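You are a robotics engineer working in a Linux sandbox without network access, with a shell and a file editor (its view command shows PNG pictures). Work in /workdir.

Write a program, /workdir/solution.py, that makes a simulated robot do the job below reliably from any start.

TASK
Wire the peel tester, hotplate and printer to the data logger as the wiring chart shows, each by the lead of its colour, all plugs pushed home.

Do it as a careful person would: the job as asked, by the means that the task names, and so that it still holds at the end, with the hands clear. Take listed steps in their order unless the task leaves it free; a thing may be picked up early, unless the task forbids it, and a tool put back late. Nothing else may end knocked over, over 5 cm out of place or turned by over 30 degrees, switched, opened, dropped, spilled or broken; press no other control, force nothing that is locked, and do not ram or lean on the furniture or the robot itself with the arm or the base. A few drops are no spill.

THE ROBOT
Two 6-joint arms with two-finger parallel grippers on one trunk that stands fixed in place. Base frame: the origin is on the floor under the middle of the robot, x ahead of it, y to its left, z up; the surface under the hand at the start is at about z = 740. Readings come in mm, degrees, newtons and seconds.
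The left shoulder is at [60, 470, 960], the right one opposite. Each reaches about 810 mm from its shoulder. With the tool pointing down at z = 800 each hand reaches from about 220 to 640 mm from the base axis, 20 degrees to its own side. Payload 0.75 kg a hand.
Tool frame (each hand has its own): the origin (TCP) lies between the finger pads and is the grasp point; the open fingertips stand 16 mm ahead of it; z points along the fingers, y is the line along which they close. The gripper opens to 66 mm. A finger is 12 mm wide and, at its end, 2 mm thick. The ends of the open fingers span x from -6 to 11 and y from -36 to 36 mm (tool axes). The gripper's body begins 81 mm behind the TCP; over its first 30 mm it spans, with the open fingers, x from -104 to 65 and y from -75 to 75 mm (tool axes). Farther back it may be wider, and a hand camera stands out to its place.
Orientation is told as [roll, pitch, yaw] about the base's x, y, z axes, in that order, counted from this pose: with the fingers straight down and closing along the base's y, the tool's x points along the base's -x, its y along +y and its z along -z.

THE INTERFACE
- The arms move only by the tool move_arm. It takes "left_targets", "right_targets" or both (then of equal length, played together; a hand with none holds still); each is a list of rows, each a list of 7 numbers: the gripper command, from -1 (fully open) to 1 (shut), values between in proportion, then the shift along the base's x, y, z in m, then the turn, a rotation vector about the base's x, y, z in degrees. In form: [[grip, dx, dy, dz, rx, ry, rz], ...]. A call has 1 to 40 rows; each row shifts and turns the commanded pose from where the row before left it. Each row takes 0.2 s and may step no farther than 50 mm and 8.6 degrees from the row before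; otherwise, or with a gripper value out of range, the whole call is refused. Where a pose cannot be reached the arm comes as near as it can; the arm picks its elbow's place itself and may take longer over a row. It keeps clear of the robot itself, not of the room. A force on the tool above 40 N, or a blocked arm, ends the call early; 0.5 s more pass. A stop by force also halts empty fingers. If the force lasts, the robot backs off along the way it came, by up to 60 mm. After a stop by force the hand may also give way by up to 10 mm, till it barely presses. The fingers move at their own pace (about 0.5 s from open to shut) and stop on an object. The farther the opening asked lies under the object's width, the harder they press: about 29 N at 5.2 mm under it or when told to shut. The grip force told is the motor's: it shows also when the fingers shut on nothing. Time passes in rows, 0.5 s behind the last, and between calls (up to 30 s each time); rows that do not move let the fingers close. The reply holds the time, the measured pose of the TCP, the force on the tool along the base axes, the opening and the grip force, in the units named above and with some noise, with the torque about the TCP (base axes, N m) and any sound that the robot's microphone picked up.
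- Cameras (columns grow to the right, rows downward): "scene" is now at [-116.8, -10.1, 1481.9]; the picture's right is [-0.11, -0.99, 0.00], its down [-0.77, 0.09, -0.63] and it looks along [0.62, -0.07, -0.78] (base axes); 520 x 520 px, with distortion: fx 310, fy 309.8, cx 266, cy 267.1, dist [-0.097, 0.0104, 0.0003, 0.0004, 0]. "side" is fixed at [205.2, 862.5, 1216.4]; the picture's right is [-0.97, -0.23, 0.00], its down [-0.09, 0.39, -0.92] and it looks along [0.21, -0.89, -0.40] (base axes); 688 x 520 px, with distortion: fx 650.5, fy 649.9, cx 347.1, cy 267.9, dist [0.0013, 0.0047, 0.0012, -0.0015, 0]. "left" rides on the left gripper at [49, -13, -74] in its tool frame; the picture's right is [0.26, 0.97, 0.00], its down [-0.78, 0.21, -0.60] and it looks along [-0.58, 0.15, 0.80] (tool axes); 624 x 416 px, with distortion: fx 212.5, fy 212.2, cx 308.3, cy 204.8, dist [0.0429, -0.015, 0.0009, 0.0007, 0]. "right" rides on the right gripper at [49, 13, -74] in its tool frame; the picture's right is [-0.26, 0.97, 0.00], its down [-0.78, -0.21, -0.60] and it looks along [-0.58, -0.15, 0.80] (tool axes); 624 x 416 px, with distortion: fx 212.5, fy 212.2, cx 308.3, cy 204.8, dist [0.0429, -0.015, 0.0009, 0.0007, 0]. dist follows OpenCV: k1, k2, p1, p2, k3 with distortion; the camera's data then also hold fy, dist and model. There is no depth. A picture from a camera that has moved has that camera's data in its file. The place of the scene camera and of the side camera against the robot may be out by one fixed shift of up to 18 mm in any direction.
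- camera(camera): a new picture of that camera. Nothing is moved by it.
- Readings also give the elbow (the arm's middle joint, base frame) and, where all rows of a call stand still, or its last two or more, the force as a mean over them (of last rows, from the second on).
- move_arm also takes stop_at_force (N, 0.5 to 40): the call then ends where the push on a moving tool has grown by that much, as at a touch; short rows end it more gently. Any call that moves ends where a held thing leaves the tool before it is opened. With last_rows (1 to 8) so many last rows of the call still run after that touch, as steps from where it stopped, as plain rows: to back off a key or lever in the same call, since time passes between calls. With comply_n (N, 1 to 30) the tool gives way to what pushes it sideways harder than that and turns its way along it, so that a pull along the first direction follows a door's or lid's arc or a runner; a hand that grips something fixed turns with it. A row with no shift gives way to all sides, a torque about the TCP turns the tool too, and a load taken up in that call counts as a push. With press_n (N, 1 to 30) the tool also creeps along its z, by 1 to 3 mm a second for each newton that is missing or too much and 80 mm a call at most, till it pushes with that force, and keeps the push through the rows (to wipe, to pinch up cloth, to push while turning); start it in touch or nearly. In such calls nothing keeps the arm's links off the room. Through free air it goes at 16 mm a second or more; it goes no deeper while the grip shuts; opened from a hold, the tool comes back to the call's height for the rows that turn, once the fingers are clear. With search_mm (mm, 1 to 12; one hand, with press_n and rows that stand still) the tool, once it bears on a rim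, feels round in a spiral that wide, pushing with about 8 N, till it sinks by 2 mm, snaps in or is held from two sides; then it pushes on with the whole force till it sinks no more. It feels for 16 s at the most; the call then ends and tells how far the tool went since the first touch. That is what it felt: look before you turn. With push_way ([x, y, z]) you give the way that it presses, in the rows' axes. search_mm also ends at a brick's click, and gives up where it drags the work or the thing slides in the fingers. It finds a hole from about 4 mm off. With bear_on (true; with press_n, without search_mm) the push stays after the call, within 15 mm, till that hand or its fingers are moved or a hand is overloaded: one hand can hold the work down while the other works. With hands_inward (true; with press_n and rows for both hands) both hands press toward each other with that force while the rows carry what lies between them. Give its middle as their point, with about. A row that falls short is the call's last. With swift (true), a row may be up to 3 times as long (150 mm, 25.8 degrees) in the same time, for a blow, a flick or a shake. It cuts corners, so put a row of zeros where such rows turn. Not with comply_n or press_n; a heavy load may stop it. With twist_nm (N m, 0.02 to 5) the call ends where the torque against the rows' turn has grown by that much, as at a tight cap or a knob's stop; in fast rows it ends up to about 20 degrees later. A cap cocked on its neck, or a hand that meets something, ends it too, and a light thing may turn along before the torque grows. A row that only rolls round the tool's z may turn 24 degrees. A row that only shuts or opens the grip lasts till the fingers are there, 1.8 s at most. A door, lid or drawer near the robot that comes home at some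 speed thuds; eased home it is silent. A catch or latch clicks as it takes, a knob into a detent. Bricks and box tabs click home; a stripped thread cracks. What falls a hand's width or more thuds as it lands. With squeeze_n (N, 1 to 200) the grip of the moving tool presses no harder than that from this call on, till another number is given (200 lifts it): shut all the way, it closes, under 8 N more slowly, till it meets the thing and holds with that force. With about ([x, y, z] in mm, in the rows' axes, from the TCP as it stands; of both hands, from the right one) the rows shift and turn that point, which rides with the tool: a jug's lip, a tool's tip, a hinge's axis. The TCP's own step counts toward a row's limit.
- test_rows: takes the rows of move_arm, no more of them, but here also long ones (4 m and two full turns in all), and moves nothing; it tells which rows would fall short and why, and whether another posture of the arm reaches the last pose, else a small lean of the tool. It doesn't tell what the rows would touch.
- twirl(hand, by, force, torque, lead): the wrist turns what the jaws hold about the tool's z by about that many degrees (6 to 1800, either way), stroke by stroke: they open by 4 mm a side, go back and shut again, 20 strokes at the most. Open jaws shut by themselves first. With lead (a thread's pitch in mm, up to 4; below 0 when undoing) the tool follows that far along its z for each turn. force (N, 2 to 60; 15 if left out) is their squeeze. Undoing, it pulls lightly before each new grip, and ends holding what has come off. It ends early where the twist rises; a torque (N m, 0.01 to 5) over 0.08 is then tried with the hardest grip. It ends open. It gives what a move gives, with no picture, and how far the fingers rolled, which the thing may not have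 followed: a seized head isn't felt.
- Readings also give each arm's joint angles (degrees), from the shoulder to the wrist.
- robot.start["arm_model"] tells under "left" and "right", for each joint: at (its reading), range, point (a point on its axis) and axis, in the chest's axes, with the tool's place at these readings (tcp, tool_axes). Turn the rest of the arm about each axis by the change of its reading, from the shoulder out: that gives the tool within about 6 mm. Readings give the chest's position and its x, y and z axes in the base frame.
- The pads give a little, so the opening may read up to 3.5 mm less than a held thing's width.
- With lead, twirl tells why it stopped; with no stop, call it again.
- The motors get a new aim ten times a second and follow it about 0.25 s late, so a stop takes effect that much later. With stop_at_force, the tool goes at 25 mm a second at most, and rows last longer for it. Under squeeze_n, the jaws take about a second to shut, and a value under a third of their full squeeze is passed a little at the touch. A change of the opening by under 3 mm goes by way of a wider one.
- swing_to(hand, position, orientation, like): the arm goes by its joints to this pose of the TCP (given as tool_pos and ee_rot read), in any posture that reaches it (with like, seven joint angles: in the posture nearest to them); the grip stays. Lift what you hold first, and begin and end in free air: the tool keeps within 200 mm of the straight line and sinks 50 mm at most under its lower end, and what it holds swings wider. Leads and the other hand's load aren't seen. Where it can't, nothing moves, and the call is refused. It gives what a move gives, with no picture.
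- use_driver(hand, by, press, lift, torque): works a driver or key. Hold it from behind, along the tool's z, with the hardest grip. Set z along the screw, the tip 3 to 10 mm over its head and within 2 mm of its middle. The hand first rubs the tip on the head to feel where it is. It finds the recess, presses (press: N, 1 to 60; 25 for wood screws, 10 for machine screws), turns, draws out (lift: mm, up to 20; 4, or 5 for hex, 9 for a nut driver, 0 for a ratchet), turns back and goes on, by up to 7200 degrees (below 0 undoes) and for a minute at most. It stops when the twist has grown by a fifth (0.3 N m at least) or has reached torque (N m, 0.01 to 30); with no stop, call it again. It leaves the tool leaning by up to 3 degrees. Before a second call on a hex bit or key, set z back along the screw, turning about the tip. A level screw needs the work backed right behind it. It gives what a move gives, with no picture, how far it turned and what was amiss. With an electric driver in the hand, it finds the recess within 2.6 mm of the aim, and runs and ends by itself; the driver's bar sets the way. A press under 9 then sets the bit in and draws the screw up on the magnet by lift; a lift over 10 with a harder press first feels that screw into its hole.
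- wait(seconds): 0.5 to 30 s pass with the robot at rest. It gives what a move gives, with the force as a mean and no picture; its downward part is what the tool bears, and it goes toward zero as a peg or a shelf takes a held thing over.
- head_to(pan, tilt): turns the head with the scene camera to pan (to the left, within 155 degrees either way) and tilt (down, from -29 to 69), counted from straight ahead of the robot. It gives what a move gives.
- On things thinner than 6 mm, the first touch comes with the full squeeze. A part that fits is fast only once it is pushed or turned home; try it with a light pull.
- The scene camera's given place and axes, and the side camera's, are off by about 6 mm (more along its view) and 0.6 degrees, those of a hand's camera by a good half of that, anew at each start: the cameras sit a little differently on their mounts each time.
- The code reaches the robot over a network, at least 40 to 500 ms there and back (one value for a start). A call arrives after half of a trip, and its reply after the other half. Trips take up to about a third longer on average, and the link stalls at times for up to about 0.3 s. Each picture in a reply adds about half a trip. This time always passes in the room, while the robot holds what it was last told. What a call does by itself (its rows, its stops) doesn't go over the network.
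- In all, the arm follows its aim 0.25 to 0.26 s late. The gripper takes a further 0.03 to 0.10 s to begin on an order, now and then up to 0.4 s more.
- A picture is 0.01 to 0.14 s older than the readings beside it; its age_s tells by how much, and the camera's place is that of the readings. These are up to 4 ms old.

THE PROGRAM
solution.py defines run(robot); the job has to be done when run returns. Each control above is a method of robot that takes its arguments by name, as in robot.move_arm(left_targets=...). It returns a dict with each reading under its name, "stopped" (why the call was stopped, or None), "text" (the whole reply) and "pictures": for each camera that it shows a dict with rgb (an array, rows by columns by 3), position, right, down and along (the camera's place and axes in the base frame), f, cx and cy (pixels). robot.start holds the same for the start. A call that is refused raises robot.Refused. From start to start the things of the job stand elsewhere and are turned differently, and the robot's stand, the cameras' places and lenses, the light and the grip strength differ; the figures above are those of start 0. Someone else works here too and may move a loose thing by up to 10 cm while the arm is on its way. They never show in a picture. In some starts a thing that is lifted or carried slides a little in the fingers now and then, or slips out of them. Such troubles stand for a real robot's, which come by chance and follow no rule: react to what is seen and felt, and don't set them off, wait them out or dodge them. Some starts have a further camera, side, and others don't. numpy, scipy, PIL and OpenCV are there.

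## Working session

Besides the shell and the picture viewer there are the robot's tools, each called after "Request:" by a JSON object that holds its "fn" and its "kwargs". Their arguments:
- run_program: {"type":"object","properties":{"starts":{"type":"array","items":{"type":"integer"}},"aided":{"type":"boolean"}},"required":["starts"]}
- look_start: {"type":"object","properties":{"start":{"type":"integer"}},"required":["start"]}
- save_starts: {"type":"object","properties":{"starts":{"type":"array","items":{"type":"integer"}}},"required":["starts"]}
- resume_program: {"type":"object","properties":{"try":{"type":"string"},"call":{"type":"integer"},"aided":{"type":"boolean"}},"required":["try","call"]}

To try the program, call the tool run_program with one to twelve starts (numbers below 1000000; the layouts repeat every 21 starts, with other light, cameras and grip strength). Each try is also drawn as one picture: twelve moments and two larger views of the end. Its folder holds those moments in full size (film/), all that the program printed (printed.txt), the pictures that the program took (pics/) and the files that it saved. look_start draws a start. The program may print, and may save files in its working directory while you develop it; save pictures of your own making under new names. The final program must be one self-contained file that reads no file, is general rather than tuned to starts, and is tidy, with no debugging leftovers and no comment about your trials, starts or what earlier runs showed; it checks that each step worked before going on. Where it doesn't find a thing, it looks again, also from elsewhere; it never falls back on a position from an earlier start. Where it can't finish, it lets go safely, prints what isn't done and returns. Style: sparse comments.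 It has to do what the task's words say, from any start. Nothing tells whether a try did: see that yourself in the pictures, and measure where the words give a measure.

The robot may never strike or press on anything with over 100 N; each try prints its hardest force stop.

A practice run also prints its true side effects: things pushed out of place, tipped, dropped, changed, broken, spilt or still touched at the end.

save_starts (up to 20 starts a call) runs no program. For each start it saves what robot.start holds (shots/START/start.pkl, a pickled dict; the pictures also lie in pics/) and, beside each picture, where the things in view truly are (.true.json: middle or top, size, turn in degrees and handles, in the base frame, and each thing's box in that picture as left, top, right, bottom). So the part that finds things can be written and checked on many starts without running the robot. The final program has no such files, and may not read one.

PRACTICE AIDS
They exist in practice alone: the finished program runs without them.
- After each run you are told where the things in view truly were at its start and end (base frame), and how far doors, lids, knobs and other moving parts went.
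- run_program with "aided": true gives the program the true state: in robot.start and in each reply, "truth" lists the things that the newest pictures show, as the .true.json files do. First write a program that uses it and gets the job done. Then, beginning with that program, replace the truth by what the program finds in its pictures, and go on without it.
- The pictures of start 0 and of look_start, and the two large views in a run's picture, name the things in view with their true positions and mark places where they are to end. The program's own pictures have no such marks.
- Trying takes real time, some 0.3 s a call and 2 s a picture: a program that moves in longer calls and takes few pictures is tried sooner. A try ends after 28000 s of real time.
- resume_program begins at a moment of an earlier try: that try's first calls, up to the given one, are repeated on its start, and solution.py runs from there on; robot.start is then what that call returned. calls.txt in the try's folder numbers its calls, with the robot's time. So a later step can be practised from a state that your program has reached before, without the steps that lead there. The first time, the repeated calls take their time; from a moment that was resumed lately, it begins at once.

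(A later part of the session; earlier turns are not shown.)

```bash
cd /workdir && cat src/p3_arm.py
```

```text
# ---------------------------------------------------------------- arms

# Friction lets each joint rest this far behind its command, in degrees.
PLAY = np.array([0.2, 0.75, 0.45, 0.16, 0.18, 0.16])
STIFFNESS = np.array([5., 5.2, 5.2, 1.5, 2.7, 1.5])  # N m per degree

# Convex parts of a finger in the tool's axes: x, y inside and outside of the shut finger, z.
FINGER = ([(8, 0.4, 2.8, 15.5), (-1, 0.4, 2.8, 15.5), (20, 5.7, 23, -37.5), (20, 6.8, 20, -59), (-24.7, 6.6, 20, -55.7)],
          [(23, 6.4, 25.3, -60), (28, 6.4, 25.3, -54), (28, 6.4, 25.3, -47), (23, 6.4, 25.3, -41), (16, 6.4, 25.3, -40)],
          [(21, 6.8, 25, -56), (20.4, 8, 25, -79), (-8.3, 7, 25, -65), (-24.7, 6.6, 20, -55.7)])

# Boxes, as spans in x, y and z: the walls and the robot's trunk in base axes, the gripper's body in the tool's axes,
# the instruments in their panels' axes.
ROOM = ((-1e3, 1e3, 690, 1e3, 0, 2e3), (-1e3, 1e3, -1e3, -690, 0, 2e3), (-1e3, 181, -1e3, 1e3, 0, 915))
GRIPPER = ((-32, 32, -75, 75, -111, -81), (30, 68, -35, 35, -111, -68), (-104, -32, -35, 35, -111, -85))
CASINGS = {'PEEL TESTER': ((0, 130, -125, 125, -35, 35), (10, 130, -123, 123, 35, 80)),
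           LOGGER: ((0, 130, -133, 133, -35, 41), (125, 250, -200, 200, -35, 260)),
           'HOTPLATE': ((0, 130, -66, 66, -35, 35), (8, 130, -60, 60, 35, 56)),
           'PRINTER': ((0, 130, -46, 46, -35, 35), (18, 130, -38, 38, 35, 64))}


@functools.lru_cache
def hand_points(opening):
    t = np.linspace(0, 1, 7)[:, None, None, None]
    parts = [finger_corners(part, side, opening) for part in FINGER for side in (1, -1)]
    parts += [np.array(list(itertools.product(b[:2], b[2:4], b[4:])), float) for b in GRIPPER]
    return np.unique(np.concatenate([(p[:, None] * t + p * (1 - t)).reshape(-1, 3) for p in parts]).round(), axis=0)


def finger_corners(part, side, opening):
    return np.array([[x, side * (y + opening / 2), z] for x, *ys, z in part for y in ys])


def clearance(points, obstacles):
    """Least distance from the points to the obstacles, each a frame and boxes in it, or to 2 mm under the table."""
    gap = points[:, 2].min() - TABLE + 2
    for frame, boxes in obstacles.values():
        local = frame.inv() @ points
        for box in np.array(boxes):
            gap = min(gap, np.maximum(box[::2] - local, local - box[1::2]).max(1).min())
    return gap


class Trouble(Exception):
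    """A step did not work."""


class Arm:
    """One arm, moved by true poses: readings corrected by joint offsets, commands by the joints' play."""

    def __init__(self, robot, hand, obstacles):
        self.robot, self.hand, self.side, self.obstacles = robot, hand, SIDE[hand], obstacles
        self.held = None
        self.chain = Chain(robot.start, hand)
        self.offsets, self.slack = np.zeros(6), np.zeros(6)
        self.asked_opening, self.pops, self.blocked = 66., 0, False
        self.read(robot.start)
        self.given_mount = self.chain.forward(self.q)[0].inv() @ View(robot.start['pictures'][hand]).pose
        self.mount = self.given_mount

    def read(self, reply):
        angles = Rotation.from_euler('xyz', reply[self.hand + '_ee_rot'], degrees=True)
        tool = Pose(reply[self.hand + '_tool_pos'], angles.as_matrix() @ TOOL_DOWN)
        self.q = self.chain.inverse(tool, np.array(reply[self.hand + '_joint angles'])[self.chain.used])[0]
        self.force = np.array(reply.get(self.hand + '_mean force', reply[self.hand + '_contact_force']), float)
        self.opening = reply[self.hand + '_opening']
        self.stopped = reply['stopped']
        self.pops += str(reply.get('heard')).count('pop')

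    @property
    def pose(self):
        return self.at(self.q)

    def at(self, q):
        return self.chain.forward(q + self.offsets)[0]

    def solve(self, goal, *seeds):
        """Joint readings for goal, with the elbow up and the wrist neither straight nor flipped over."""
        for seed in seeds:
            q, miss = self.chain.inverse(goal, seed + self.offsets)
            if q[4] < 0:
                q[3:] = q[3] + 180, -q[4], q[5] + 180
                q, miss = self.chain.inverse(goal, q)
            q = wrap(q - self.offsets)
            inside = np.all((q > self.chain.limits[:, 0] + 3) & (q < self.chain.limits[:, 1] - 3))
            if miss < 0.5 and inside and q[2] > 25 and abs(q[3]) < 125 and q[4] > 10:
                return q

    def reach(self, goal, opening, margin=3.):
        """Joint readings for goal, if the arm can work there with the hand clear."""
        if clearance(goal @ hand_points(opening), self.obstacles) >= margin:
            q = self.solve(goal, self.chain.q0)
            if q is not None and 32 < q[2] < 148 and q[4] > 14 and abs(q[5]) < self.chain.limits[5, 1] - 9:
                return q

    def plan(self, goals, step=30., margin=20.):
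        """Joint readings along a clear way through the goals, or None."""
        path = [self.q]
        for goal in goals:
            first = path[-1]
            last = self.solve(goal, first, self.chain.q0)
            if last is None:
                return None
            count = int(max(norm(goal.p - self.at(first).p) / step, np.abs(last - first).max() / 7.5)) + 1
            path += [first + t * (last - first) for t in np.arange(1, count + 1) / count]
        hand = hand_points(round(self.opening if self.held else self.asked_opening))
        if self.held:
            hand = np.r_[hand, self.held.frame @ plug_parts(self.held.kind)[2]]
        places = [self.at(q) @ hand for q in path]
        gaps = np.array([clearance(place, self.obstacles) for place in places])
        run = np.r_[0, np.cumsum(norm(np.diff(places, axis=0), axis=2).mean(1))]
        needed = np.minimum(np.minimum(gaps[0] + 0.1 * run, max(gaps[-1], 3) + 0.1 * (run[-1] - run)) - 1.5, margin)
        return path if np.all(gaps >= needed) else None

    def send(self, commands, rest=1):
        """Runs through these joint commands, of which the first is the present one."""
        grip = float(np.clip(1 - self.asked_opening / 33, -1, 1))
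        poses = [self.chain.forward(q)[0] for q in commands]
        rows = []
        for a, b in zip(poses, poses[1:]):
            shift, spin = b.p - a.p, turn_of(b.R @ a.R.T)
            count = int(max(norm(shift) / 49, norm(spin) / 8.4)) + 1
            rows += [[grip] + (np.r_[shift / 1000, spin] / count).tolist()] * count
        rows += [[grip] + [0.] * 6] * rest
        for first in range(0, len(rows), 40):
            try:
                reply = self.robot.move_arm(**{self.hand + '_targets': rows[first:first + 40]})
            except self.robot.Refused as refusal:
                raise Trouble('a move of the %s arm was refused: %s' % (self.hand, refusal))
            self.read(reply)
            if self.stopped:
                break
        return reply

    def check(self):
        if self.stopped:
            self.slack = np.zeros(6)
            raise Trouble('the %s arm was stopped: %s' % (self.hand, self.stopped))

    def go(self, *goals, step=30., margin=0., rest=1):
        path = self.plan(goals, step, margin)
        if path is None:
            raise Trouble('the %s arm cannot go there' % self.hand)
        commands, run = [self.q + self.slack], np.zeros(6)
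        for a, b in zip(path, path[1:]):
            run = np.where((b - a) * run >= 0, run, 0) + b - a
            self.slack = self.slack + (PLAY * np.sign(run) - self.slack) * np.clip(np.abs(run) / 0.1 - 0.3, 0, 1)
            commands.append(b + self.slack)
        self.send(commands, rest)
        self.check()

    def line_up(self, goal, way, back=8.):
        """Backs off and comes to goal along way with every joint sliding. Gives what is left of the way."""
        end = self.solve(goal, self.q)
        start = self.solve(goal.shifted(-back * way), self.q)
        if end is None or start is None:
            raise Trouble('the %s arm cannot go there' % self.hand)
        sense = np.where(end >= start, 1, -1)
        start = end - sense * np.maximum(np.abs(end - start), 0.25)
        commands = [self.q + self.slack, start - sense * PLAY]
        self.slack = sense * PLAY
        self.send(commands + [start + t * (end - start) + self.slack for t in (0.1, 0.5, 0.8, 1)])
        self.check()
        miss = goal.p - self.pose.p
        self.blocked = norm(miss) > 6 and (norm(miss) > 13 or -self.force @ way > 6)
        if self.blocked:
            self.slack = self.slack + end - self.q
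        return miss

    def command(self, joints):
        """Sets the joints' command. Tells whether a snap was heard."""
        start = self.q + self.slack
        reply = self.send([start, (start + joints) / 2, joints])
        self.slack = joints - self.q
        self.check()
        return 'snap' in str(reply.get('heard'))

    def creep(self, shift, push=(0, 0, 0)):
        """Shifts the command, and adds what the soft joints need to push harder by so many newtons."""
        J = self.chain.forward(self.q)[1]
        return self.command(self.q + self.slack + np.linalg.solve(J, np.r_[shift, 0, 0, 0])
                            + np.degrees(J[:3].T @ push) / 1000 / STIFFNESS)

    def brace(self, way):
        """Takes up the joints' play for a move along way."""
        self.command(self.q + PLAY * np.tanh(30 * np.linalg.solve(self.chain.forward(self.q)[1], np.r_[way, 0, 0, 0])))

    def shove(self, way, limit, entry=-np.inf, sweep=0.):
        """Pushes along way in short steps, harder where it stalls. Up to entry it only sweeps lightly sideways.
        Tells whether something snapped in."""
        start, aim, gone, force, snaps = self.pose.p, 0., -2., 0., []
        while len(snaps) < 25 and not any(snaps[:-1]):
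            last, gone = gone, (self.pose.p - start) @ way
            more = 4. * (gone - last < 1.2)
            if more and (force > (7 if gone < entry else 40) or -self.force @ way > limit):
                break
            snaps.append(self.creep((gone + 2.5 - aim) * way + sweep * (0 < gone < entry), more * way))
            aim, force = gone + 2.5, force + more
        note('  shove', len(snaps), any(snaps), gone, force, self.force)  #dbg
        return self.command(self.q) or any(snaps)

    def open(self, opening):
        self.asked_opening = opening
        self.send([self.q], rest=2)

    def look(self):
        view = View(self.robot.camera(camera=self.hand)['pictures'][self.hand])
        view.q = self.chain.inverse(view.pose @ self.given_mount.inv(), self.q)[0]
        view.arm, view.opening = self, self.opening
        self.place(view)
        return view

    def place(self, view):
        view.tool = self.at(view.q)
        view.pose = view.tool @ self.mount
        view.free[:] = 1
        t = np.linspace(0, 1, 9)[:, None, None, None]
        for side, part in itertools.product((1, -1), FINGER):
            corners = finger_corners(part, side, view.opening)
            view.hide(view.tool @ (corners[:, None] * t + corners * (1 - t)).reshape(-1, 3))


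def carried(point, frame):
    """Turns a shift and a turn about point, in base axes, into a nudge of frame."""
    A = np.kron(np.eye(2), frame.R.T)
    A[:3, 3:] = -frame.R.T @ np.radians(skew(frame.p - point))
    return A


class Calibration:
    """Joint offsets, camera mounts and panel places that best explain all views of the panels."""

    def __init__(self, arms, frames):
        self.arms, self.frames, self.sightings = list(arms), frames, []

    def add(self, view, name, frame, information):
        self.frames.setdefault(name, level(frame.p, heading(frame.R[:, 0])))
        self.sightings.append((view.arm, view.q, name, view.pose.inv() @ frame, information))

    def solve(self, rounds=4):
        names = list(self.frames)
        size = 12 * len(self.arms) + 4 * len(names)
        stiffness = 1 / np.square(([1.5] * 3 + [3.] * 3 + [3.] * 3 + [0.4] * 3) * len(self.arms)
                                  + [1e3, 1e3, 0.7, 1e2] * len(names))
        for _ in range(rounds):
            away = [np.r_[a.offsets, a.given_mount.nudge_to(a.mount)] for a in self.arms]
            away += [[0, 0, self.frames[n].p[2] - TABLE - SOCKET_HEIGHT, 0] for n in names]
            H, g = np.diag(stiffness), -stiffness * np.concatenate(away)
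            for arm, q, name, seen, information in self.sightings:
                tool, slopes = arm.chain.forward(q + arm.offsets)
                camera, frame = tool @ arm.mount, self.frames[name]
                miss = (camera @ seen).nudge_to(frame)
                by_camera = carried(camera.p, frame)
                J = np.zeros((6, size))
                i, k = 12 * self.arms.index(arm), 12 * len(self.arms) + 4 * names.index(name)
                J[:, i:i + 6] = -carried(tool.p, frame) @ slopes
                J[:, i + 6:i + 12] = -by_camera @ np.kron(np.eye(2), camera.R)
                J[:, k:k + 4] = carried(frame.p, frame)[:, [0, 1, 2, 5]]
                noise = by_camera @ np.diag(np.square([0.3] * 3 + [0.12] * 3)) @ by_camera.T
                W = information @ np.linalg.inv(np.eye(6) + noise @ information)
                W = W / (1 + miss @ W @ miss / 15)
                H += J.T @ W @ J
                g -= J.T @ W @ miss
            step = np.linalg.solve(H, g)
            for i, arm in enumerate(self.arms):
                arm.offsets = arm.offsets + step[12 * i:12 * i + 6]
                arm.mount = arm.mount.nudged(step[12 * i + 6:12 * i + 12])
            for name, d in zip(names, step[12 * len(self.arms):].reshape(-1, 4)):
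                self.frames[name] = level(self.frames[name].p + d[:3], heading(self.frames[name].R[:, 0]) + d[3])
```

```bash
cd /workdir && cat src/p2_panel.py src/p7_run.py; cat src/dev_rec.py; cat dev.py; cat e7.py; cat lg
```

```text
# ---------------------------------------------------------------- front panels

# Stroke font, 28 units high: advance width and polylines of each letter.
FONT = {
    'A': (29.6, '4.5,2.5 13,25 16.5,25 25,2.5|8,9.5 22,9.5'),
    'B': (29.6, '6,2.5 6,25.5 19,25.5 23.5,23 23,18 19,14.5 6,14.5|19,15 24.5,11 25,5 19,2 6,2.5'),
    'C': (29.6, '25,22.5 20.5,25.5 13,26 7,23 4.5,14 7,5.5 13.5,2 20.5,2.5 25,6'),
    'D': (29.6, '5.5,2.5 5.5,25.5 16,25.5 22.5,22.5 25.5,14 22.5,5.5 16.5,2.5 5.5,2.5'),
    'E': (27.3, '22.5,26 5.5,25.5 5.5,2.5 23,2|5.5,14 21,14'),
    'G': (31.9, '25.5,22.5 21,25.5 14,26.5 7,23 4,14 7,5 14,2 21,2 26.5,5.5 27,11.5 20,12.5'),
    'H': (29.6, '6,2.5 6,25.5|24,2.5 24,25.5|6,14.5 24,14.5'),
    'I': (11.4, '5.5,2 5.5,26'),
    'L': (25.0, '6,25.5 5.5,2.5 21,2'),
    'M': (34.1, '5.5,3 6,25.5 8,25.5 17,3.5 26.5,25 28,25.5 28.5,3'),
    'N': (29.6, '5.5,2.5 5.5,25.5 7.5,25 21.5,3 24,2.5 24.5,25.5'),
    'O': (31.9, '14,26 7,23 4,14 7.5,4.5 16,1.5 24.5,4.5 28,14 25,23 18,26 14,26'),
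    'P': (27.3, '6,2.5 5.5,25.5 18,25.5 22.5,22.5 23,16 18.5,12.5 5.5,12'),
    'R': (29.6, '5.5,2.5 5.5,25 18.5,25.5 24,22.5 24,17 19.5,12.5 5.5,13|17,12.5 24,2.5'),
    'S': (27.3, '22.5,24 18,26 9,25.5 5,21.5 7,17 21.5,12.5 24,7 18.5,2 9.5,2.5 5,5'),
    'T': (25.0, '3.5,25.5 21.5,25.5|12.5,25.5 12.5,2.5'),
    'U': (29.6, '5,25.5 5.5,8 8,3.5 15,2 21.5,4 24,8.5 24,25.5'),
    'V': (27.3, '4,25.5 13,2.5 14.5,2.5 23.5,25.5'),
    '1': (22.8, '5.5,23 11,25 12.5,25.5 12.5,2.5|5.5,2.5 18.5,2.5'),
    '2': (22.8, '4.5,23 9,26 15,25.5 18,21.5 16.5,16.5 6.5,7.5 4,3 18,2.5'),
    '3': (22.8, '4.5,23.5 8.5,26 15,25.5 18,21.5 15,15 10.5,14.5|15,14 19,7.5 15.5,2.5 8.5,2 4,5'),
    ' ': (11.4, ''),
}
KERNING = {'AT': -3, 'TA': -3, 'AV': -3, 'A ': -2.3, 'L ': -0.7, ' T': -0.7}

# A panel's frame: origin in its middle at socket height, x into it, z up; u = -y runs to the right.
# Plate width, foot of the red stripe, height of the labels, the name's place and size, and
# for each socket its label, place, kind and letter size.
LOGGER = 'DATA LOGGER'
PANELS = {
    'PEEL TESTER': (248, 25.2, 17.15, (-22.3, 7.65),
                    [('LOAD', -40, 'jack', 8.0), ('TRAVEL', 20, 'jack', 5.75), ('MOTOR', 80, 'barrel', 6.1)]),
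    LOGGER: (258, 30, 21.25, (-21.65, 7.45),
             [('CH 1', -105, 'jack', 9.53), ('CH 2', -63, 'jack', 9.53), ('CH 3', -21, 'jack', 9.53),
              ('OUT 1', 21, 'barrel', 7.73), ('OUT 2', 63, 'barrel', 7.73), ('NET', 105, 'net', 9.76)]),
    'HOTPLATE': (128, 25.2, 17.15, (-22.3, 7.65), [('PROBE', -32, 'jack', 6.34), ('HEATER', 32, 'barrel', 5.58)]),
    'PRINTER': (88, 25.2, 17.15, (-22.3, 7.8), [('DATA', 0, 'net', 8.58)]),
}
SOCKETS = {label: (name, u, kind) for name, panel in PANELS.items() for label, u, kind, _ in panel[4]}
SOCKET_HEIGHT = 35.
FINE = 8


def write(image, text, x, y, size, shade):
    starts = np.cumsum([0] + [FONT[c][0] + KERNING.get(text[i:i + 2], 0) for i, c in enumerate(text)])
    k = size / 28
    for c, start in zip(text, starts - starts[-1] / 2):
        for stroke in filter(None, FONT[c][1].split('|')):
            p = np.array([point.split(',') for point in stroke.split()], float)
            line = np.c_[x + k * (p[:, 0] + start), y - k * (p[:, 1] - 14)]
            cv2.polylines(image, [np.rint(16 * line).astype(np.int32)], False, shade,
                          max(1, round(5.5 * k - 1)), cv2.LINE_AA, 4)


def plane_grid(half_u, half_v, step, u0=0., v0=0.):
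    nu, nv = round(half_u / step), round(half_v / step)
    u, v = np.meshgrid(u0 + step * np.arange(-nu, nu + 1), v0 - step * np.arange(-nv, nv + 1))
    return np.stack([np.zeros_like(u), -u, v], -1)


class Panel:
    def __init__(self, name):
        self.name = name  #dbg
        self.width, stripe, label_v, (name_v, name_size), sockets = PANELS[name]
        grid = plane_grid(self.width / 2, 36, 1 / FINE)
        u, v = -grid[..., 1], grid[..., 2]
        self.origin = np.array([u.shape[1] - 1, u.shape[0] - 1]) / 2
        image = np.full(u.shape, 250, np.uint8)
        image[(v > stripe) & (v < stripe + 2.8)] = 75
        write(image, name, *self.spot(-0.2, name_v), FINE * name_size, 92)
        half = 0.43 * name_size * len(name)
        self.patches = [(x, name_v + 0.5, 8, 6) for x in np.linspace(6 - half, half - 6, 2 + int(half // 8))]
        for label, x, kind, size in sockets:
            write(image, label, *self.spot(x - 0.15, label_v), FINE * size, 60)
            if kind == 'net':
                image[(abs(u - x) < 9.5) & (abs(v) < 9.5)] = 135
                image[(abs(u - x) < 6.3) & (abs(v) < 4.3)] = 30
            else:
                image[np.hypot(u - x, v) < 7] = 135
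                image[np.hypot(u - x, v) < (2 if kind == 'jack' else 3)] = 20
            self.patches += [(x, 0, 11, 11), (x - 9, label_v, 9, 7), (x + 9, label_v, 9, 7)]
        self.image = image.astype(np.float32)
        self.blurred = {}

    def spot(self, u, v):
        return self.origin[0] + FINE * u, self.origin[1] - FINE * v

    def template(self, grid, blur):
        blur = round(blur * 4) / 4 or 0.25
        if blur not in self.blurred:
            self.blurred[blur] = cv2.GaussianBlur(self.image, (0, 0), blur * FINE)
        x, y = self.spot(-grid[..., 1], grid[..., 2])
        return cv2.remap(self.blurred[blur], x.astype(np.float32), y.astype(np.float32), cv2.INTER_LINEAR,
                         borderMode=cv2.BORDER_REPLICATE)


def correlate(image, free, template, share):
    """Normalised correlation over the free pixels, where these hold that share of the template's pattern."""
    t = template - template.mean()
    i = (image - (image * free).sum() / (free.sum() + 1)) * free
    one = np.ones_like(t)
    n, st, stt, si, sii, sit = (cv2.matchTemplate(a.astype(np.float32), b, cv2.TM_CCORR) for a, b in
                                ((free, one), (free, t), (free, t * t), (i, one), (i * i, one), (i, t)))
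    n = np.maximum(n, 1)
    var_t, var_i = np.maximum(stt - st * st / n, 0), np.maximum(sii - si * si / n, 0)
    score = (sit - st * si / n) / np.sqrt(var_t * (var_i + n) + 1e-6)
    return np.where(var_t > share * (t * t).sum(), score, -1), var_t / (t * t).sum()


def flatten(view, frame, grid):
    uv = view.project(frame @ grid)
    return view.at(uv).mean(-1), (view.at(uv, view.free) > 0.99).astype(np.float32)


def search_panel(view, panel, frame, reach_u, depths, rolls, yaws):
    """Looks for the panel around frame. Gives the score and the frame that fit best."""
    step = 1.5
    template = panel.template(plane_grid(panel.width / 2 - 2, 28, step), 1.75)
    template = template - cv2.GaussianBlur(template, (0, 0), 5)
    grid = plane_grid(panel.width / 2 + reach_u, 65, step)
    best = (-1, frame)
    for depth, roll, yaw in itertools.product(depths, rolls, yaws):
        guess = frame.nudged([depth, 0, 0, 0, 0, yaw]).nudged([0, 0, 0, roll, 0, 0])
        image, free = flatten(view, guess, grid)
        image = cv2.GaussianBlur(np.log(image + 10) * free, (0, 0), 1) / (cv2.GaussianBlur(free, (0, 0), 1) + 1e-3)
        image -= cv2.GaussianBlur(image * free, (0, 0), 5) / (cv2.GaussianBlur(free, (0, 0), 5) + 1e-3)
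        score, seen = correlate(100 * np.clip(image, -0.4, 0.25), free, template, 0.4)
        _, top, _, (x, y) = cv2.minMaxLoc(score * seen ** 0.3)
        if top > best[0]:
            best = (top, guess @ Pose(grid[y + template.shape[0] // 2, x + template.shape[1] // 2]))
    return best


def match_patches(view, panel, frame, reach, patches=None):
    """Points of the panel, and the pixels at which they show."""
    points, pixels = [], []
    for u, v, half_u, half_v in patches or panel.patches:
        c = view.pose.inv() @ (frame @ [0, -u, v])
        if not view.at(view.pixels(c[None]), np.ones_like(view.free))[0] > 0.99:
            continue
        grain = 1 / np.linalg.svd((view.slopes(c) @ view.pose.R.T @ frame.R)[:, 1:])[1]
        if grain[1] > 2.6:
            continue
        step = max(1 / 3, reach / 12)
        template = panel.template(plane_grid(half_u, half_v, step, u, v), max(0.4 * grain.sum(), step))
        margin = round(reach / step)
        grid = plane_grid((round(half_u / step) + margin) * step, (round(half_v / step) + margin) * step, step, u, v)
        score, _ = correlate(*flatten(view, frame, grid), template, 0.45)
        _, top, _, (x, y) = cv2.minMaxLoc(score)
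        around = score[max(y - 1, 0):y + 2, max(x - 1, 0):x + 2]
        if top < 0.8 or around.size < 9 or around.min() < 0:
            continue
        slope = np.array([around[1, 2] - around[1, 0], around[2, 1] - around[0, 1]]) / 2
        mixed = (around[0, 0] + around[2, 2] - around[0, 2] - around[2, 0]) / 4
        bend = np.array([[around[1, 0] + around[1, 2] - 2 * top, mixed], [mixed, around[0, 1] + around[2, 1] - 2 * top]])
        if np.linalg.eigvalsh(bend)[1] > -0.012 * step ** 2:
            continue
        du, dv = step * (np.array([x, y]) - margin - np.linalg.solve(bend, slope))
        points.append([0, -u, v])
        pixels.append(view.project(frame @ [0, -u - du, v - dv]))
    return np.array(points, float).reshape(-1, 3), np.array(pixels).reshape(-1, 2)


def fit_points(view, frame, points, pixels, spread):
    """Moves frame so that its points show at the pixels. Gives it, its information matrix and the inliers."""
    guess, stiffness = frame, np.diag(1 / np.square(spread))
    for scale in (8, 4, 2, 1, 0.6, 0.6):
        to_camera = view.pose.inv() @ frame
        c = to_camera @ points
        miss = pixels - view.pixels(c)
        weight = 1 / (1 + (miss ** 2).sum(1) / scale ** 2) ** 2
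        J = (view.slopes(c) @ to_camera.R @ motion_slopes(points)).reshape(-1, 6)
        JW = J.T * np.repeat(weight, 2) / 0.2 ** 2
        frame = frame.nudged(np.linalg.solve(JW @ J + stiffness, JW @ miss.ravel() + stiffness @ frame.nudge_to(guess)))
    return frame, JW @ J, weight > 0.25


def track_panel(view, panel, frame, reaches, spread):
    """The panel's frame as this view shows it, with its information matrix and the count of patches."""
    for reach in reaches:
        points, pixels = match_patches(view, panel, frame, reach)
        if len(points) == 0:
            return frame, None, 0
        frame, information, inliers = fit_points(view, frame, points, pixels, spread)
    return frame, information, int(inliers.sum())



def run(robot):
    job = Job(robot)
    try:
        job.find_instruments()
        job.wire_all(job.order([Lead(*lead) for lead in job.read_wiring()]))
    except Trouble as trouble:
        print('Stopped early: %s.' % trouble)
    job.withdraw()
    missing = [label for label in SOCKETS if label not in job.plugged]
    print('Not done: no plug is home in %s.' % ', '.join(missing) if missing else 'All plugs are home.')

# ---- development harness
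import pickle, sys, types, time, io, traceback
np.set_printoptions(precision=2, suppress=True, linewidth=220)
_log = []
CAP = 1500
_rec = None
def note(*a):
    _log.append('[%s] ' % (_rec.n if _rec else '') + ' '.join(('%.2f' % x if isinstance(x, float) else str(x)) for x in a).replace('  ', ' '))
    if _rec is None: print(_log[-1])
def _register():
    m = types.ModuleType('sol'); sys.modules['sol'] = m
    for k, v in list(globals().items()):
        if isinstance(v, type) and v.__module__ in (globals().get('__name__'), 'builtins', 'sol') and k[0].isupper():
            try: v.__module__ = 'sol'; setattr(m, k, v)
            except TypeError: pass
class _P(pickle.Pickler):
    def persistent_id(s, o):
        if isinstance(o, Recorder): return 'robot'
        if isinstance(o, Panel): return 'panel:' + o.name
def _loads(path, robot):
    _register()
    class U(pickle.Unpickler):
        def persistent_load(s, i): return robot if i == 'robot' else Panel(i[6:])
    return U(open(path, 'rb')).load()
def checkpoint(state, tag=''):
    if _rec is None: return
    _register(); note('checkpoint', tag)
    with open('ck_%d.pkl' % _rec.n, 'wb') as f: _P(f).dump(state)
    _rec.dump()
class Recorder:
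    def __init__(s, robot, n=0):
        global _rec
        _rec = s
        s._r = robot; s.calls = {}; s.start = robot.start; s.Refused = robot.Refused; s.n = n; s.truth = robot.start.get('truth'); s.t0 = time.time()
    def __getattr__(s, name):
        if name.startswith('_'): raise AttributeError(name)
        def call(**kw):
            s.n += 1; t = time.time()
            if s.n > CAP: raise RuntimeError('cap')
            r = getattr(s._r, name)(**kw)
            e = {k: v for k, v in r.items() if k != 'pictures'}
            e['pictures'] = {c: {k: v for k, v in p.items() if k != 'rgb'} for c, p in (r.get('pictures') or {}).items()}
            if r.get('truth') is not None: s.truth = r['truth']
            s.calls[s.n] = (name, kw, e, time.time() - t)
            return r
        return call
    def dump(s):
        pickle.dump(s.calls, open('calls.pkl', 'wb')); open('log.txt', 'w').write('\n'.join(_log) + '\n')
def harness(robot, main, resume=None):
    global CAP
    if resume:
        *resume, more = resume[min(resume, key=lambda t: abs(t - robot.start.get('clock', 1e9)))]; resume = tuple(resume); CAP = resume[1] + more
    r = Recorder(robot, resume[1] if resume else 0)
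    try:
        if resume: main(r, _loads('/workdir/runs/%s/ck_%d.pkl' % resume, r))
        else: main(r)
    except Exception:
        note(traceback.format_exc()); print(traceback.format_exc()[-(40 if r.n > CAP else 600):])
    finally:
        note('wall', time.time() - r.t0, 'in calls', sum(c[3] for c in r.calls.values())); r.dump()
import glob,os
os.environ['OMP_NUM_THREADS']='1'; os.environ['OPENBLAS_NUM_THREADS']='1'
from lib0 import *
for _f in sorted(glob.glob('src/p*.py'))+['src/dev_rec.py']: exec(compile(open(_f).read(),_f,'exec'))
class Run:
    def __init__(s,name):
        s.dir=sorted(glob.glob(f'runs/{name}*'))[0]; s.calls=pickle.load(open(s.dir+'/calls.pkl','rb'))
        s.cks=sorted(int(f.split('_')[-1][:-4]) for f in glob.glob(s.dir+'/ck_*.pkl')); s.first=min(s.calls)
    def pic(s,n):
        (c,p),=s.calls[n][2]['pictures'].items()
        fs=sorted((f for f in glob.glob(s.dir+'/pics/*.png') if '/000_' not in f),key=lambda f:int(os.path.basename(f).split('_')[0])); ps=s.pics(); f=fs[ps.index(n)+len(fs)-len(ps)]; assert c in f
        return dict(p,rgb=np.array(Image.open(f))[...,:3])
    def pics(s,cam=None): return [n for n,c in s.calls.items() if c[0]=='camera' and (cam is None or c[1]['camera'] in cam)]
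    def ck(s,n=None): return _loads(f'{s.dir}/ck_{s.cks[-1] if n is None else n}.pkl',s)
    def camera(s,camera): return {'pictures':{camera:s.pic(s.at)}}
    def view(s,n,rig):
        h=s.calls[n][1]['camera']
        if h not in HANDS: return View(s.pic(n))
        a=rig.arms[h]; m=[k for k in s.calls if k<n and h+'_tool_pos' in s.calls[k][2]]
        if m: a.read(s.calls[max(m)][2])
        s.at=n; a.robot=s; return a.look()
def moves(run,a,b):
    r=Run(run)
    for k in range(a,b+1):
        c=r.calls[k]
        if c[0]!='move_arm': print(k,c[0],c[1]); continue
        h=[h for h in HANDS if h+'_targets' in c[1]][0]; rows=np.array(c[1][h+'_targets']); e=c[2]
        print(k,h[0],len(rows),'g%.2f'%rows[0,0],(rows.sum(0)[1:4]*1000).round(),'->',np.round(e[h+'_tool_pos']),np.round(e[h+'_ee_rot']),'F',np.round(e[h+'_contact_force']),'q',np.round(e[h+'_joint angles'])[[0,1,3,4,5,6]],e[h+'_opening'],e.get('heard') or '',str(e['stopped'] or '')[10:90])
def show(run,ns,cols=3,size=(480,320)):
    r=Run(run); ims=[]
    for n in ns:
        im=r.pic(n)['rgb']
        if r.calls[n][1]['camera']=='scene':
            v=View(r.pic(n)); c=np.rint(v.project(np.array([420.,0,750]))).astype(int); im=im[max(0,c[1]-110):c[1]+110,max(0,c[0]-165):c[0]+165]
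        ims.append(lab(cv2.resize(im,size,interpolation=cv2.INTER_CUBIC if im.shape[1]<size[0] else cv2.INTER_AREA),n))
    save('v/a.png',tile(ims,cols))
def span(run,a,b,**k): show(run,[n for n in Run(run).pics() if a<=n<=b],**k)
def scenes(items,cols=4,size=(400,222)):
    ims=[]
    for run,ns in items:
        r=Run(run); S=r.pics(('scene',))
        for n in ns:
            n=min(S,key=lambda k:abs(k-n)); p=r.pic(n); im=p['rgb']; c=np.rint(View(p).project(np.array([370.,0,750]))).astype(int)
            im=cv2.getRectSubPix(im,(324,180),(float(c[0]),float(c[1]-12))); g=110/np.median(im[80:130]); im=np.clip(im*g,0,255).astype(np.uint8)
            ims.append(lab(cv2.resize(im,size,interpolation=cv2.INTER_CUBIC),'%s %d'%(run[-4:],n)))
    save('v/a.png',tile(ims,cols))
def story(run,a=0,b=99999):
    import re
    out=[];cur=None
    for l in open(Run(run).dir+'/log.txt'):
        m=re.match(r'\[(\d+)\] +(\S+) ?(.*)',l)
        if not m or not a<=int(m[1])<=b: continue
        n,k,t=m.groups(); w=t.split()
        if k=='checkpoint' and w and w[0] not in('insert',): out.append('| %s %s'%(n,w[0][:3]))
        elif k=='way': out.append(w[0][0]+('' if w[1]!='None' else '>'))
        elif k=='pinch': out.append('pinch%s/%s'%(w[0],w[2][:-1]))
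        elif k=='put': out.append('put')
        elif k=='push':
            ok='True' in w[:5]
            if ok: i=w.index('True'); out.append('IN:'+''.join(w[1:i-1])+('' if w[i-1]=='0' else '(%s)'%w[i-1]))
        elif k=='TROUBLE': out.append('T:'+'_'.join(x for x in w if x not in('the','is','in','of'))[:26])
        elif k in('missing','tip','defer','haul'): out.append(k+' '+t[:40])
    print(' '.join(out))
def pushes(pat):
    import re
    out=[]
    for f in sorted(glob.glob('runs/%s*/log.txt'%pat)):
        for l in open(f):
            m=re.search(r'push (\w+) ([A-Z]+(?: \d)?) (\d) (True|False) \[(.*?)\] \[(.*?)\] (\S+) (\S+)',l)
            if m: out.append((m[1],m[2],int(m[3]),m[4]=='True',np.array(m[5].split(),float),np.array(m[6].split(),float),float(m[7]),float(m[8]),f[5:17]))
    return out
def main(robot, job=None):
    if job is None:
        job = Job(robot)
        job.find_instruments()
        job.leads = job.order([Lead(*lead) for lead in job.read_wiring()])
        note([(l.colour, l.labels) for l in job.leads])
        for n, f in job.frames.items(): note(n, f.p, heading(f.R[:, 0]))
    job.plugged = set(job.plugged); job.obstacles['room'] = (Pose(), ROOM)
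    for a in job.arms.values(): a.pops = getattr(a, 'pops', 0)
    if not hasattr(job, 'scene_error'): job.scene_error = Pose(); job.register_scene()
    for l in job.leads:
        l.laid = getattr(l, 'laid', []); l.seen = getattr(l, 'seen', []); l.hauls = getattr(l, 'hauls', 0); l.topples = getattr(l, 'topples', 0)
    job.fittings.clear()
    job.wire_all(job.leads)
    job.withdraw(); job.overview()
    print('missing', [l for l in SOCKETS if l not in job.plugged])
#!/bin/bash
# usage: lg run [grep -v pattern]
d=$(ls -d runs/$1* | tail -1); grep -v "sight\|survey\|discover${2:+\\|$2}" $d/log.txt | sed 's/array(//g; s/np.float64(//g; s/\])/]/g; s/  */ /g' | cut -c1-230
```

```bash
cd /workdir && ls runs | tail -12; for d in runs/031*; do echo $d; grep -h "  gap\|reseat\|missing" $d/log.txt | sed 's/  */ /g' | cut -c1-120; done
```

```text
027_start170
028_start173
029_start173
030_start187
031_start210
031_start212
031_start213
031_start215
031_start216
031_start221
031_start229
031_start230
runs/031_start210
[786] gap DATA 0 1.00 0.95 [-0.9 0.82 0.24 1.69 -0.03 0.18]
[788] gap HEATER 1 1.00 0.99 [-3.73 -0.1 -0.06 -4.77 -0.18 1.03]
[790] gap HEATER 1 1.00 1 [-3.48 -0.38 0.14 -7.07 0.35 0.65]
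[792] gap HEATER 1 1.00 1 [-3.83 -0.18 -0.1 -5.07 -0.23 0.87]
[794] gap PROBE 0 1.00 1 [-0.66 0.61 0.08 2.7 0. -0.6 ]
[796] gap NET 0 1.00 0.96 [-0.44 0.15 0.26 1.55 -0.06 0.2 ]
[798] gap OUT 2 0 1.00 1 [-0.22 -0.74 -0.07 12.57 0.34 1.43]
[800] gap OUT 1 0 0.94 1 [ 0.47 0.24 0.1 -10.77 0.3 -1.52]
[803] gap CH 3 0 1.00 0.90 [-0.92 0.18 -0.04 12.57 0.36 0.86]
[805] gap CH 2 0 1.00 0.96 [-0.78 0.41 -0.04 0.19 0.11 0.93]
[807] gap CH 1 0 1.00 1 [-0.61 0.22 0.02 -1.37 -0.05 -0.12]
[809] gap MOTOR 0 1.00 1 [ 0.62 -0.86 0.05 -3.45 -0.01 1.72]
[811] gap TRAVEL 0 1.00 1 [-0.24 -0.22 0.1 -1.54 -0.04 0.61]
[813] gap LOAD 0 1.00 1 [-0.6 -0.15 0.06 -1.46 -0. 0.35]
[813] missing []
runs/031_start212
runs/031_start213
[574] gap DATA 0 1.00 0.96 [-0.87 1.01 0.43 -0.31 -0.12 -0.8 ]
[576] gap HEATER 0 1.00 1 [ 0. 0.45 0.04 0.64 0.07 -0.69]
[578] gap PROBE 0 1.00 1 [-0.74 0.22 0.1 0.6 -0.02 -0.25]
[580] gap NET 0 1.00 0.94 [-0.09 0.3 0.28 -2.31 -0.23 0.42]
[582] gap OUT 2 0 1.00 1 [ 0.05 0.44 -0.01 18.86 -0.03 -0.47]
[584] gap OUT 1 0 0.94 1 [ 1.31 0.47 0.12 -10.94 0.31 -1.25]
[587] gap CH 3 0 1.00 1 [ -0.99 0.22 0.06 -12.34 -0.3 0.51]
[589] gap CH 2 0 1.00 0.91 [-0.75 0.47 -0.06 8.73 0.22 0.51]
[591] gap CH 1 0 1.00 1 [-0.84 0.14 0.02 -0.22 -0.03 -0.13]
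[593] gap MOTOR 0 1.00 1 [ 0.45 -0.14 -0.03 -0.74 -0.03 0.41]
[595] gap TRAVEL 0 1.00 1 [-2.33 -0.82 0.07 -2.35 0.04 1.51]
[597] gap LOAD 0 1.00 1 [-0.69 -0.11 0.01 -0.35 0.05 0.5 ]
[597] missing []
runs/031_start215
[635] gap DATA 0 1.00 0.95 [-0.78 0.01 0.31 -1.26 -0.24 0.05]
[637] gap HEATER 0 1.00 1 [-0.26 0.48 -0.04 0.84 0.13 -0.85]
[639] gap PROBE 0 1.00 1 [-0.22 0.18 0.08 1.39 -0.07 -0.09]
[641] gap NET 0 1.00 0.99 [-0.53 0.22 0.33 -1.8 -0.24 0.03]
[643] gap OUT 2 0 1.00 1 [ 0.22 0.02 -0.12 12.36 0.22 0.62]
[646] gap OUT 1 0 0.95 1 [ 1.13 0.06 -0.05 -12.23 -0.06 -0.13]
[648] gap CH 3 0 1.00 1 [-0.87 0.03 0.11 -7.56 -0.33 0.22]
[650] gap CH 2 0 1.00 1 [-0.62 0.4 0.07 0.23 -0.25 -0.29]
[652] gap CH 1 0 1.00 1 [-0.31 0.26 0.07 -0.04 -0.34 0.08]
[654] gap MOTOR 0 1.00 1 [ 0.61 -1.16 0.1 -2.46 -0.05 1.76]
[656] gap TRAVEL 0 1.00 1 [-0.36 -0.11 0.14 -0.84 -0.44 0.3 ]
[658] gap LOAD 0 1.00 1 [-1.44 0.22 -0.01 1.84 -0.18 -0.19]
[658] missing []
runs/031_start216
[491] gap DATA 0 1.00 0.94 [-0.22 0.42 0.35 -1.39 -0.2 -0.34]
[493] gap HEATER 0 1.00 0.99 [-0.37 0.64 0.01 -1.51 0.24 -1.7 ]
[495] gap PROBE 0 1.00 0.96 [-0.56 0.48 0.18 1.98 -0.03 -0.6 ]
[497] gap NET 0 1.00 0.88 [-0.5 0.79 0.25 6.59 -0.08 0.35]
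[499] gap OUT 2 0 1.00 1 [-0.04 0.2 -0.07 15.61 0.19 0.06]
[501] gap OUT 1 0 0.68 0.94 [ 1.5 -0.36 -0.05 -7.71 0.22 -0.6 ]
[504] gap CH 3 0 1.00 0.85 [-0.6 0.49 -0.04 11.41 0.4 0.77]
[506] gap CH 2 0 1.00 0.97 [-0.33 0.47 -0.03 5.61 0.18 0.63]
[508] gap CH 1 0 1.00 0.99 [-0.66 0.32 0.07 -5.94 -0.07 0.14]
[510] gap MOTOR 0 1.00 0.95 [ 1.38 -0.33 0.04 -5.52 -0.09 0.81]
[512] gap TRAVEL 0 1.00 1 [-0.15 0.37 0.07 -2.24 0. 0.26]
[514] gap LOAD 0 1.00 1 [-0.57 0.39 0.02 -0.21 0.08 -0.02]
[514] missing []
runs/031_start221
[522] gap DATA 0 1.00 0.94 [-0.1 0.41 0.41 1.45 -0.22 0.09]
[524] gap HEATER 0 1.00 1 [ 0.17 0.45 0. 0.98 0.11 -0.36]
[526] gap PROBE 0 1.00 1 [-0.6 0.73 0.11 3. -0.03 -1.42]
[528] gap NET 0 1.00 0.95 [-0.18 0.07 0.31 1.98 -0.09 0.34]
[530] gap OUT 2 0 1.00 1 [ 0.03 -0.15 -0.05 13.3 0.09 0.07]
[532] gap OUT 1 0 0.96 1 [ 1.17 0.04 0.05 -9.27 0.29 -1.14]
[535] gap CH 3 0 1.00 0.83 [ 0.14 0.78 -0.11 9.73 0.37 0.69]
[537] gap CH 2 0 1.00 0.96 [-0.38 0.47 -0.08 0.71 0.18 1.01]
[539] gap CH 1 0 1.00 1 [-0.52 0.49 0.05 -0.37 -0.09 -0.4 ]
[541] gap MOTOR 0 1.00 1 [ 0.98 -0.21 -0.04 -2.95 -0.04 -0.17]
[543] gap TRAVEL 0 1.00 0.99 [-0.31 -0.8 0.16 -5.23 -0.12 1.68]
[545] gap LOAD 0 1.00 1 [-0.39 0.07 0.08 -0.42 -0.03 0.15]
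[545] missing []
runs/031_start229
[564] gap DATA 0 1.00 0.97 [-0.67 0.59 0.31 1.08 -0.13 -0.15]
[566] gap HEATER 0 1.00 1 [ 0.2 0.47 0.01 0.11 0.05 -0.07]
[568] gap PROBE 0 1.00 1 [-0.47 0.18 0.07 0.61 0.01 -0.38]
[570] gap NET 0 1.00 0.97 [-0.92 0.23 0.4 -0.31 -0.6 0.22]
[572] gap OUT 2 0 1.00 1 [-0.07 -0.25 -0.04 18.67 0.16 0.39]
[574] gap OUT 1 0 0.94 0.80 [ 0.84 0.59 0.12 5.47 0.15 -1.07]
[577] gap CH 3 0 1.00 0.89 [-0.52 -0.19 -0.03 12.77 0.28 0.73]
[579] gap CH 2 0 1.00 0.95 [-0.6 0.29 -0.08 4.37 0.24 0.92]
[581] gap CH 1 0 1.00 1 [-0.42 0.29 0.02 -0.54 -0.08 -0.36]
[583] gap MOTOR 0 1.00 1 [ 0.71 0.09 -0.02 -2.29 -0.08 -0.18]
[585] gap TRAVEL 0 1.00 1 [-0.32 -0.19 0.06 -1.56 -0.03 0.54]
[587] gap LOAD 0 1.00 1 [-0.52 0.08 0.04 -0.83 -0.03 0.09]
[587] missing []
runs/031_start230
[561] gap DATA 0 1.00 0.99 [-0.89 0.13 0.34 0.09 -0.22 -0.01]
[563] gap HEATER 0 1.00 1 [-1.94 1.02 0.05 1.94 0.21 -2.35]
[565] gap PROBE 0 1.00 0.97 [ 0. 0.2 0.02 -3.25 0.22 -1.44]
[567] gap NET 0 1.00 0.96 [-0.41 0.47 0.32 -1.38 -0.4 0.46]
[570] gap OUT 2 0 1.00 0.51 [-1.92 -0.68 0.03 -0.03 0.09 0.69]
[572] gap OUT 1 0 0.99 0.98 [ 1.01 0.22 -0.07 -4.34 -0.02 -0.11]
[574] gap CH 3 0 1.00 1 [-0.6 0.21 0.07 -1.89 0.02 0.19]
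[576] gap CH 2 0 1.00 1 [-0.51 0.22 0.08 0.1 -0.02 -0.03]
[578] gap CH 1 0 1.00 1 [-0.56 0.28 0.05 -0.98 -0.32 0.05]
[580] gap MOTOR 0 1.00 1 [ 0.69 -0.44 0.03 -0.78 -0.09 0.98]
[582] gap TRAVEL 0 1.00 1 [-0.17 -0.37 0.14 -3.42 -0.39 0.82]
[584] gap LOAD 0 1.00 1 [-0.41 -0.26 0.02 -0.66 0.02 0.27]
[584] missing []
```

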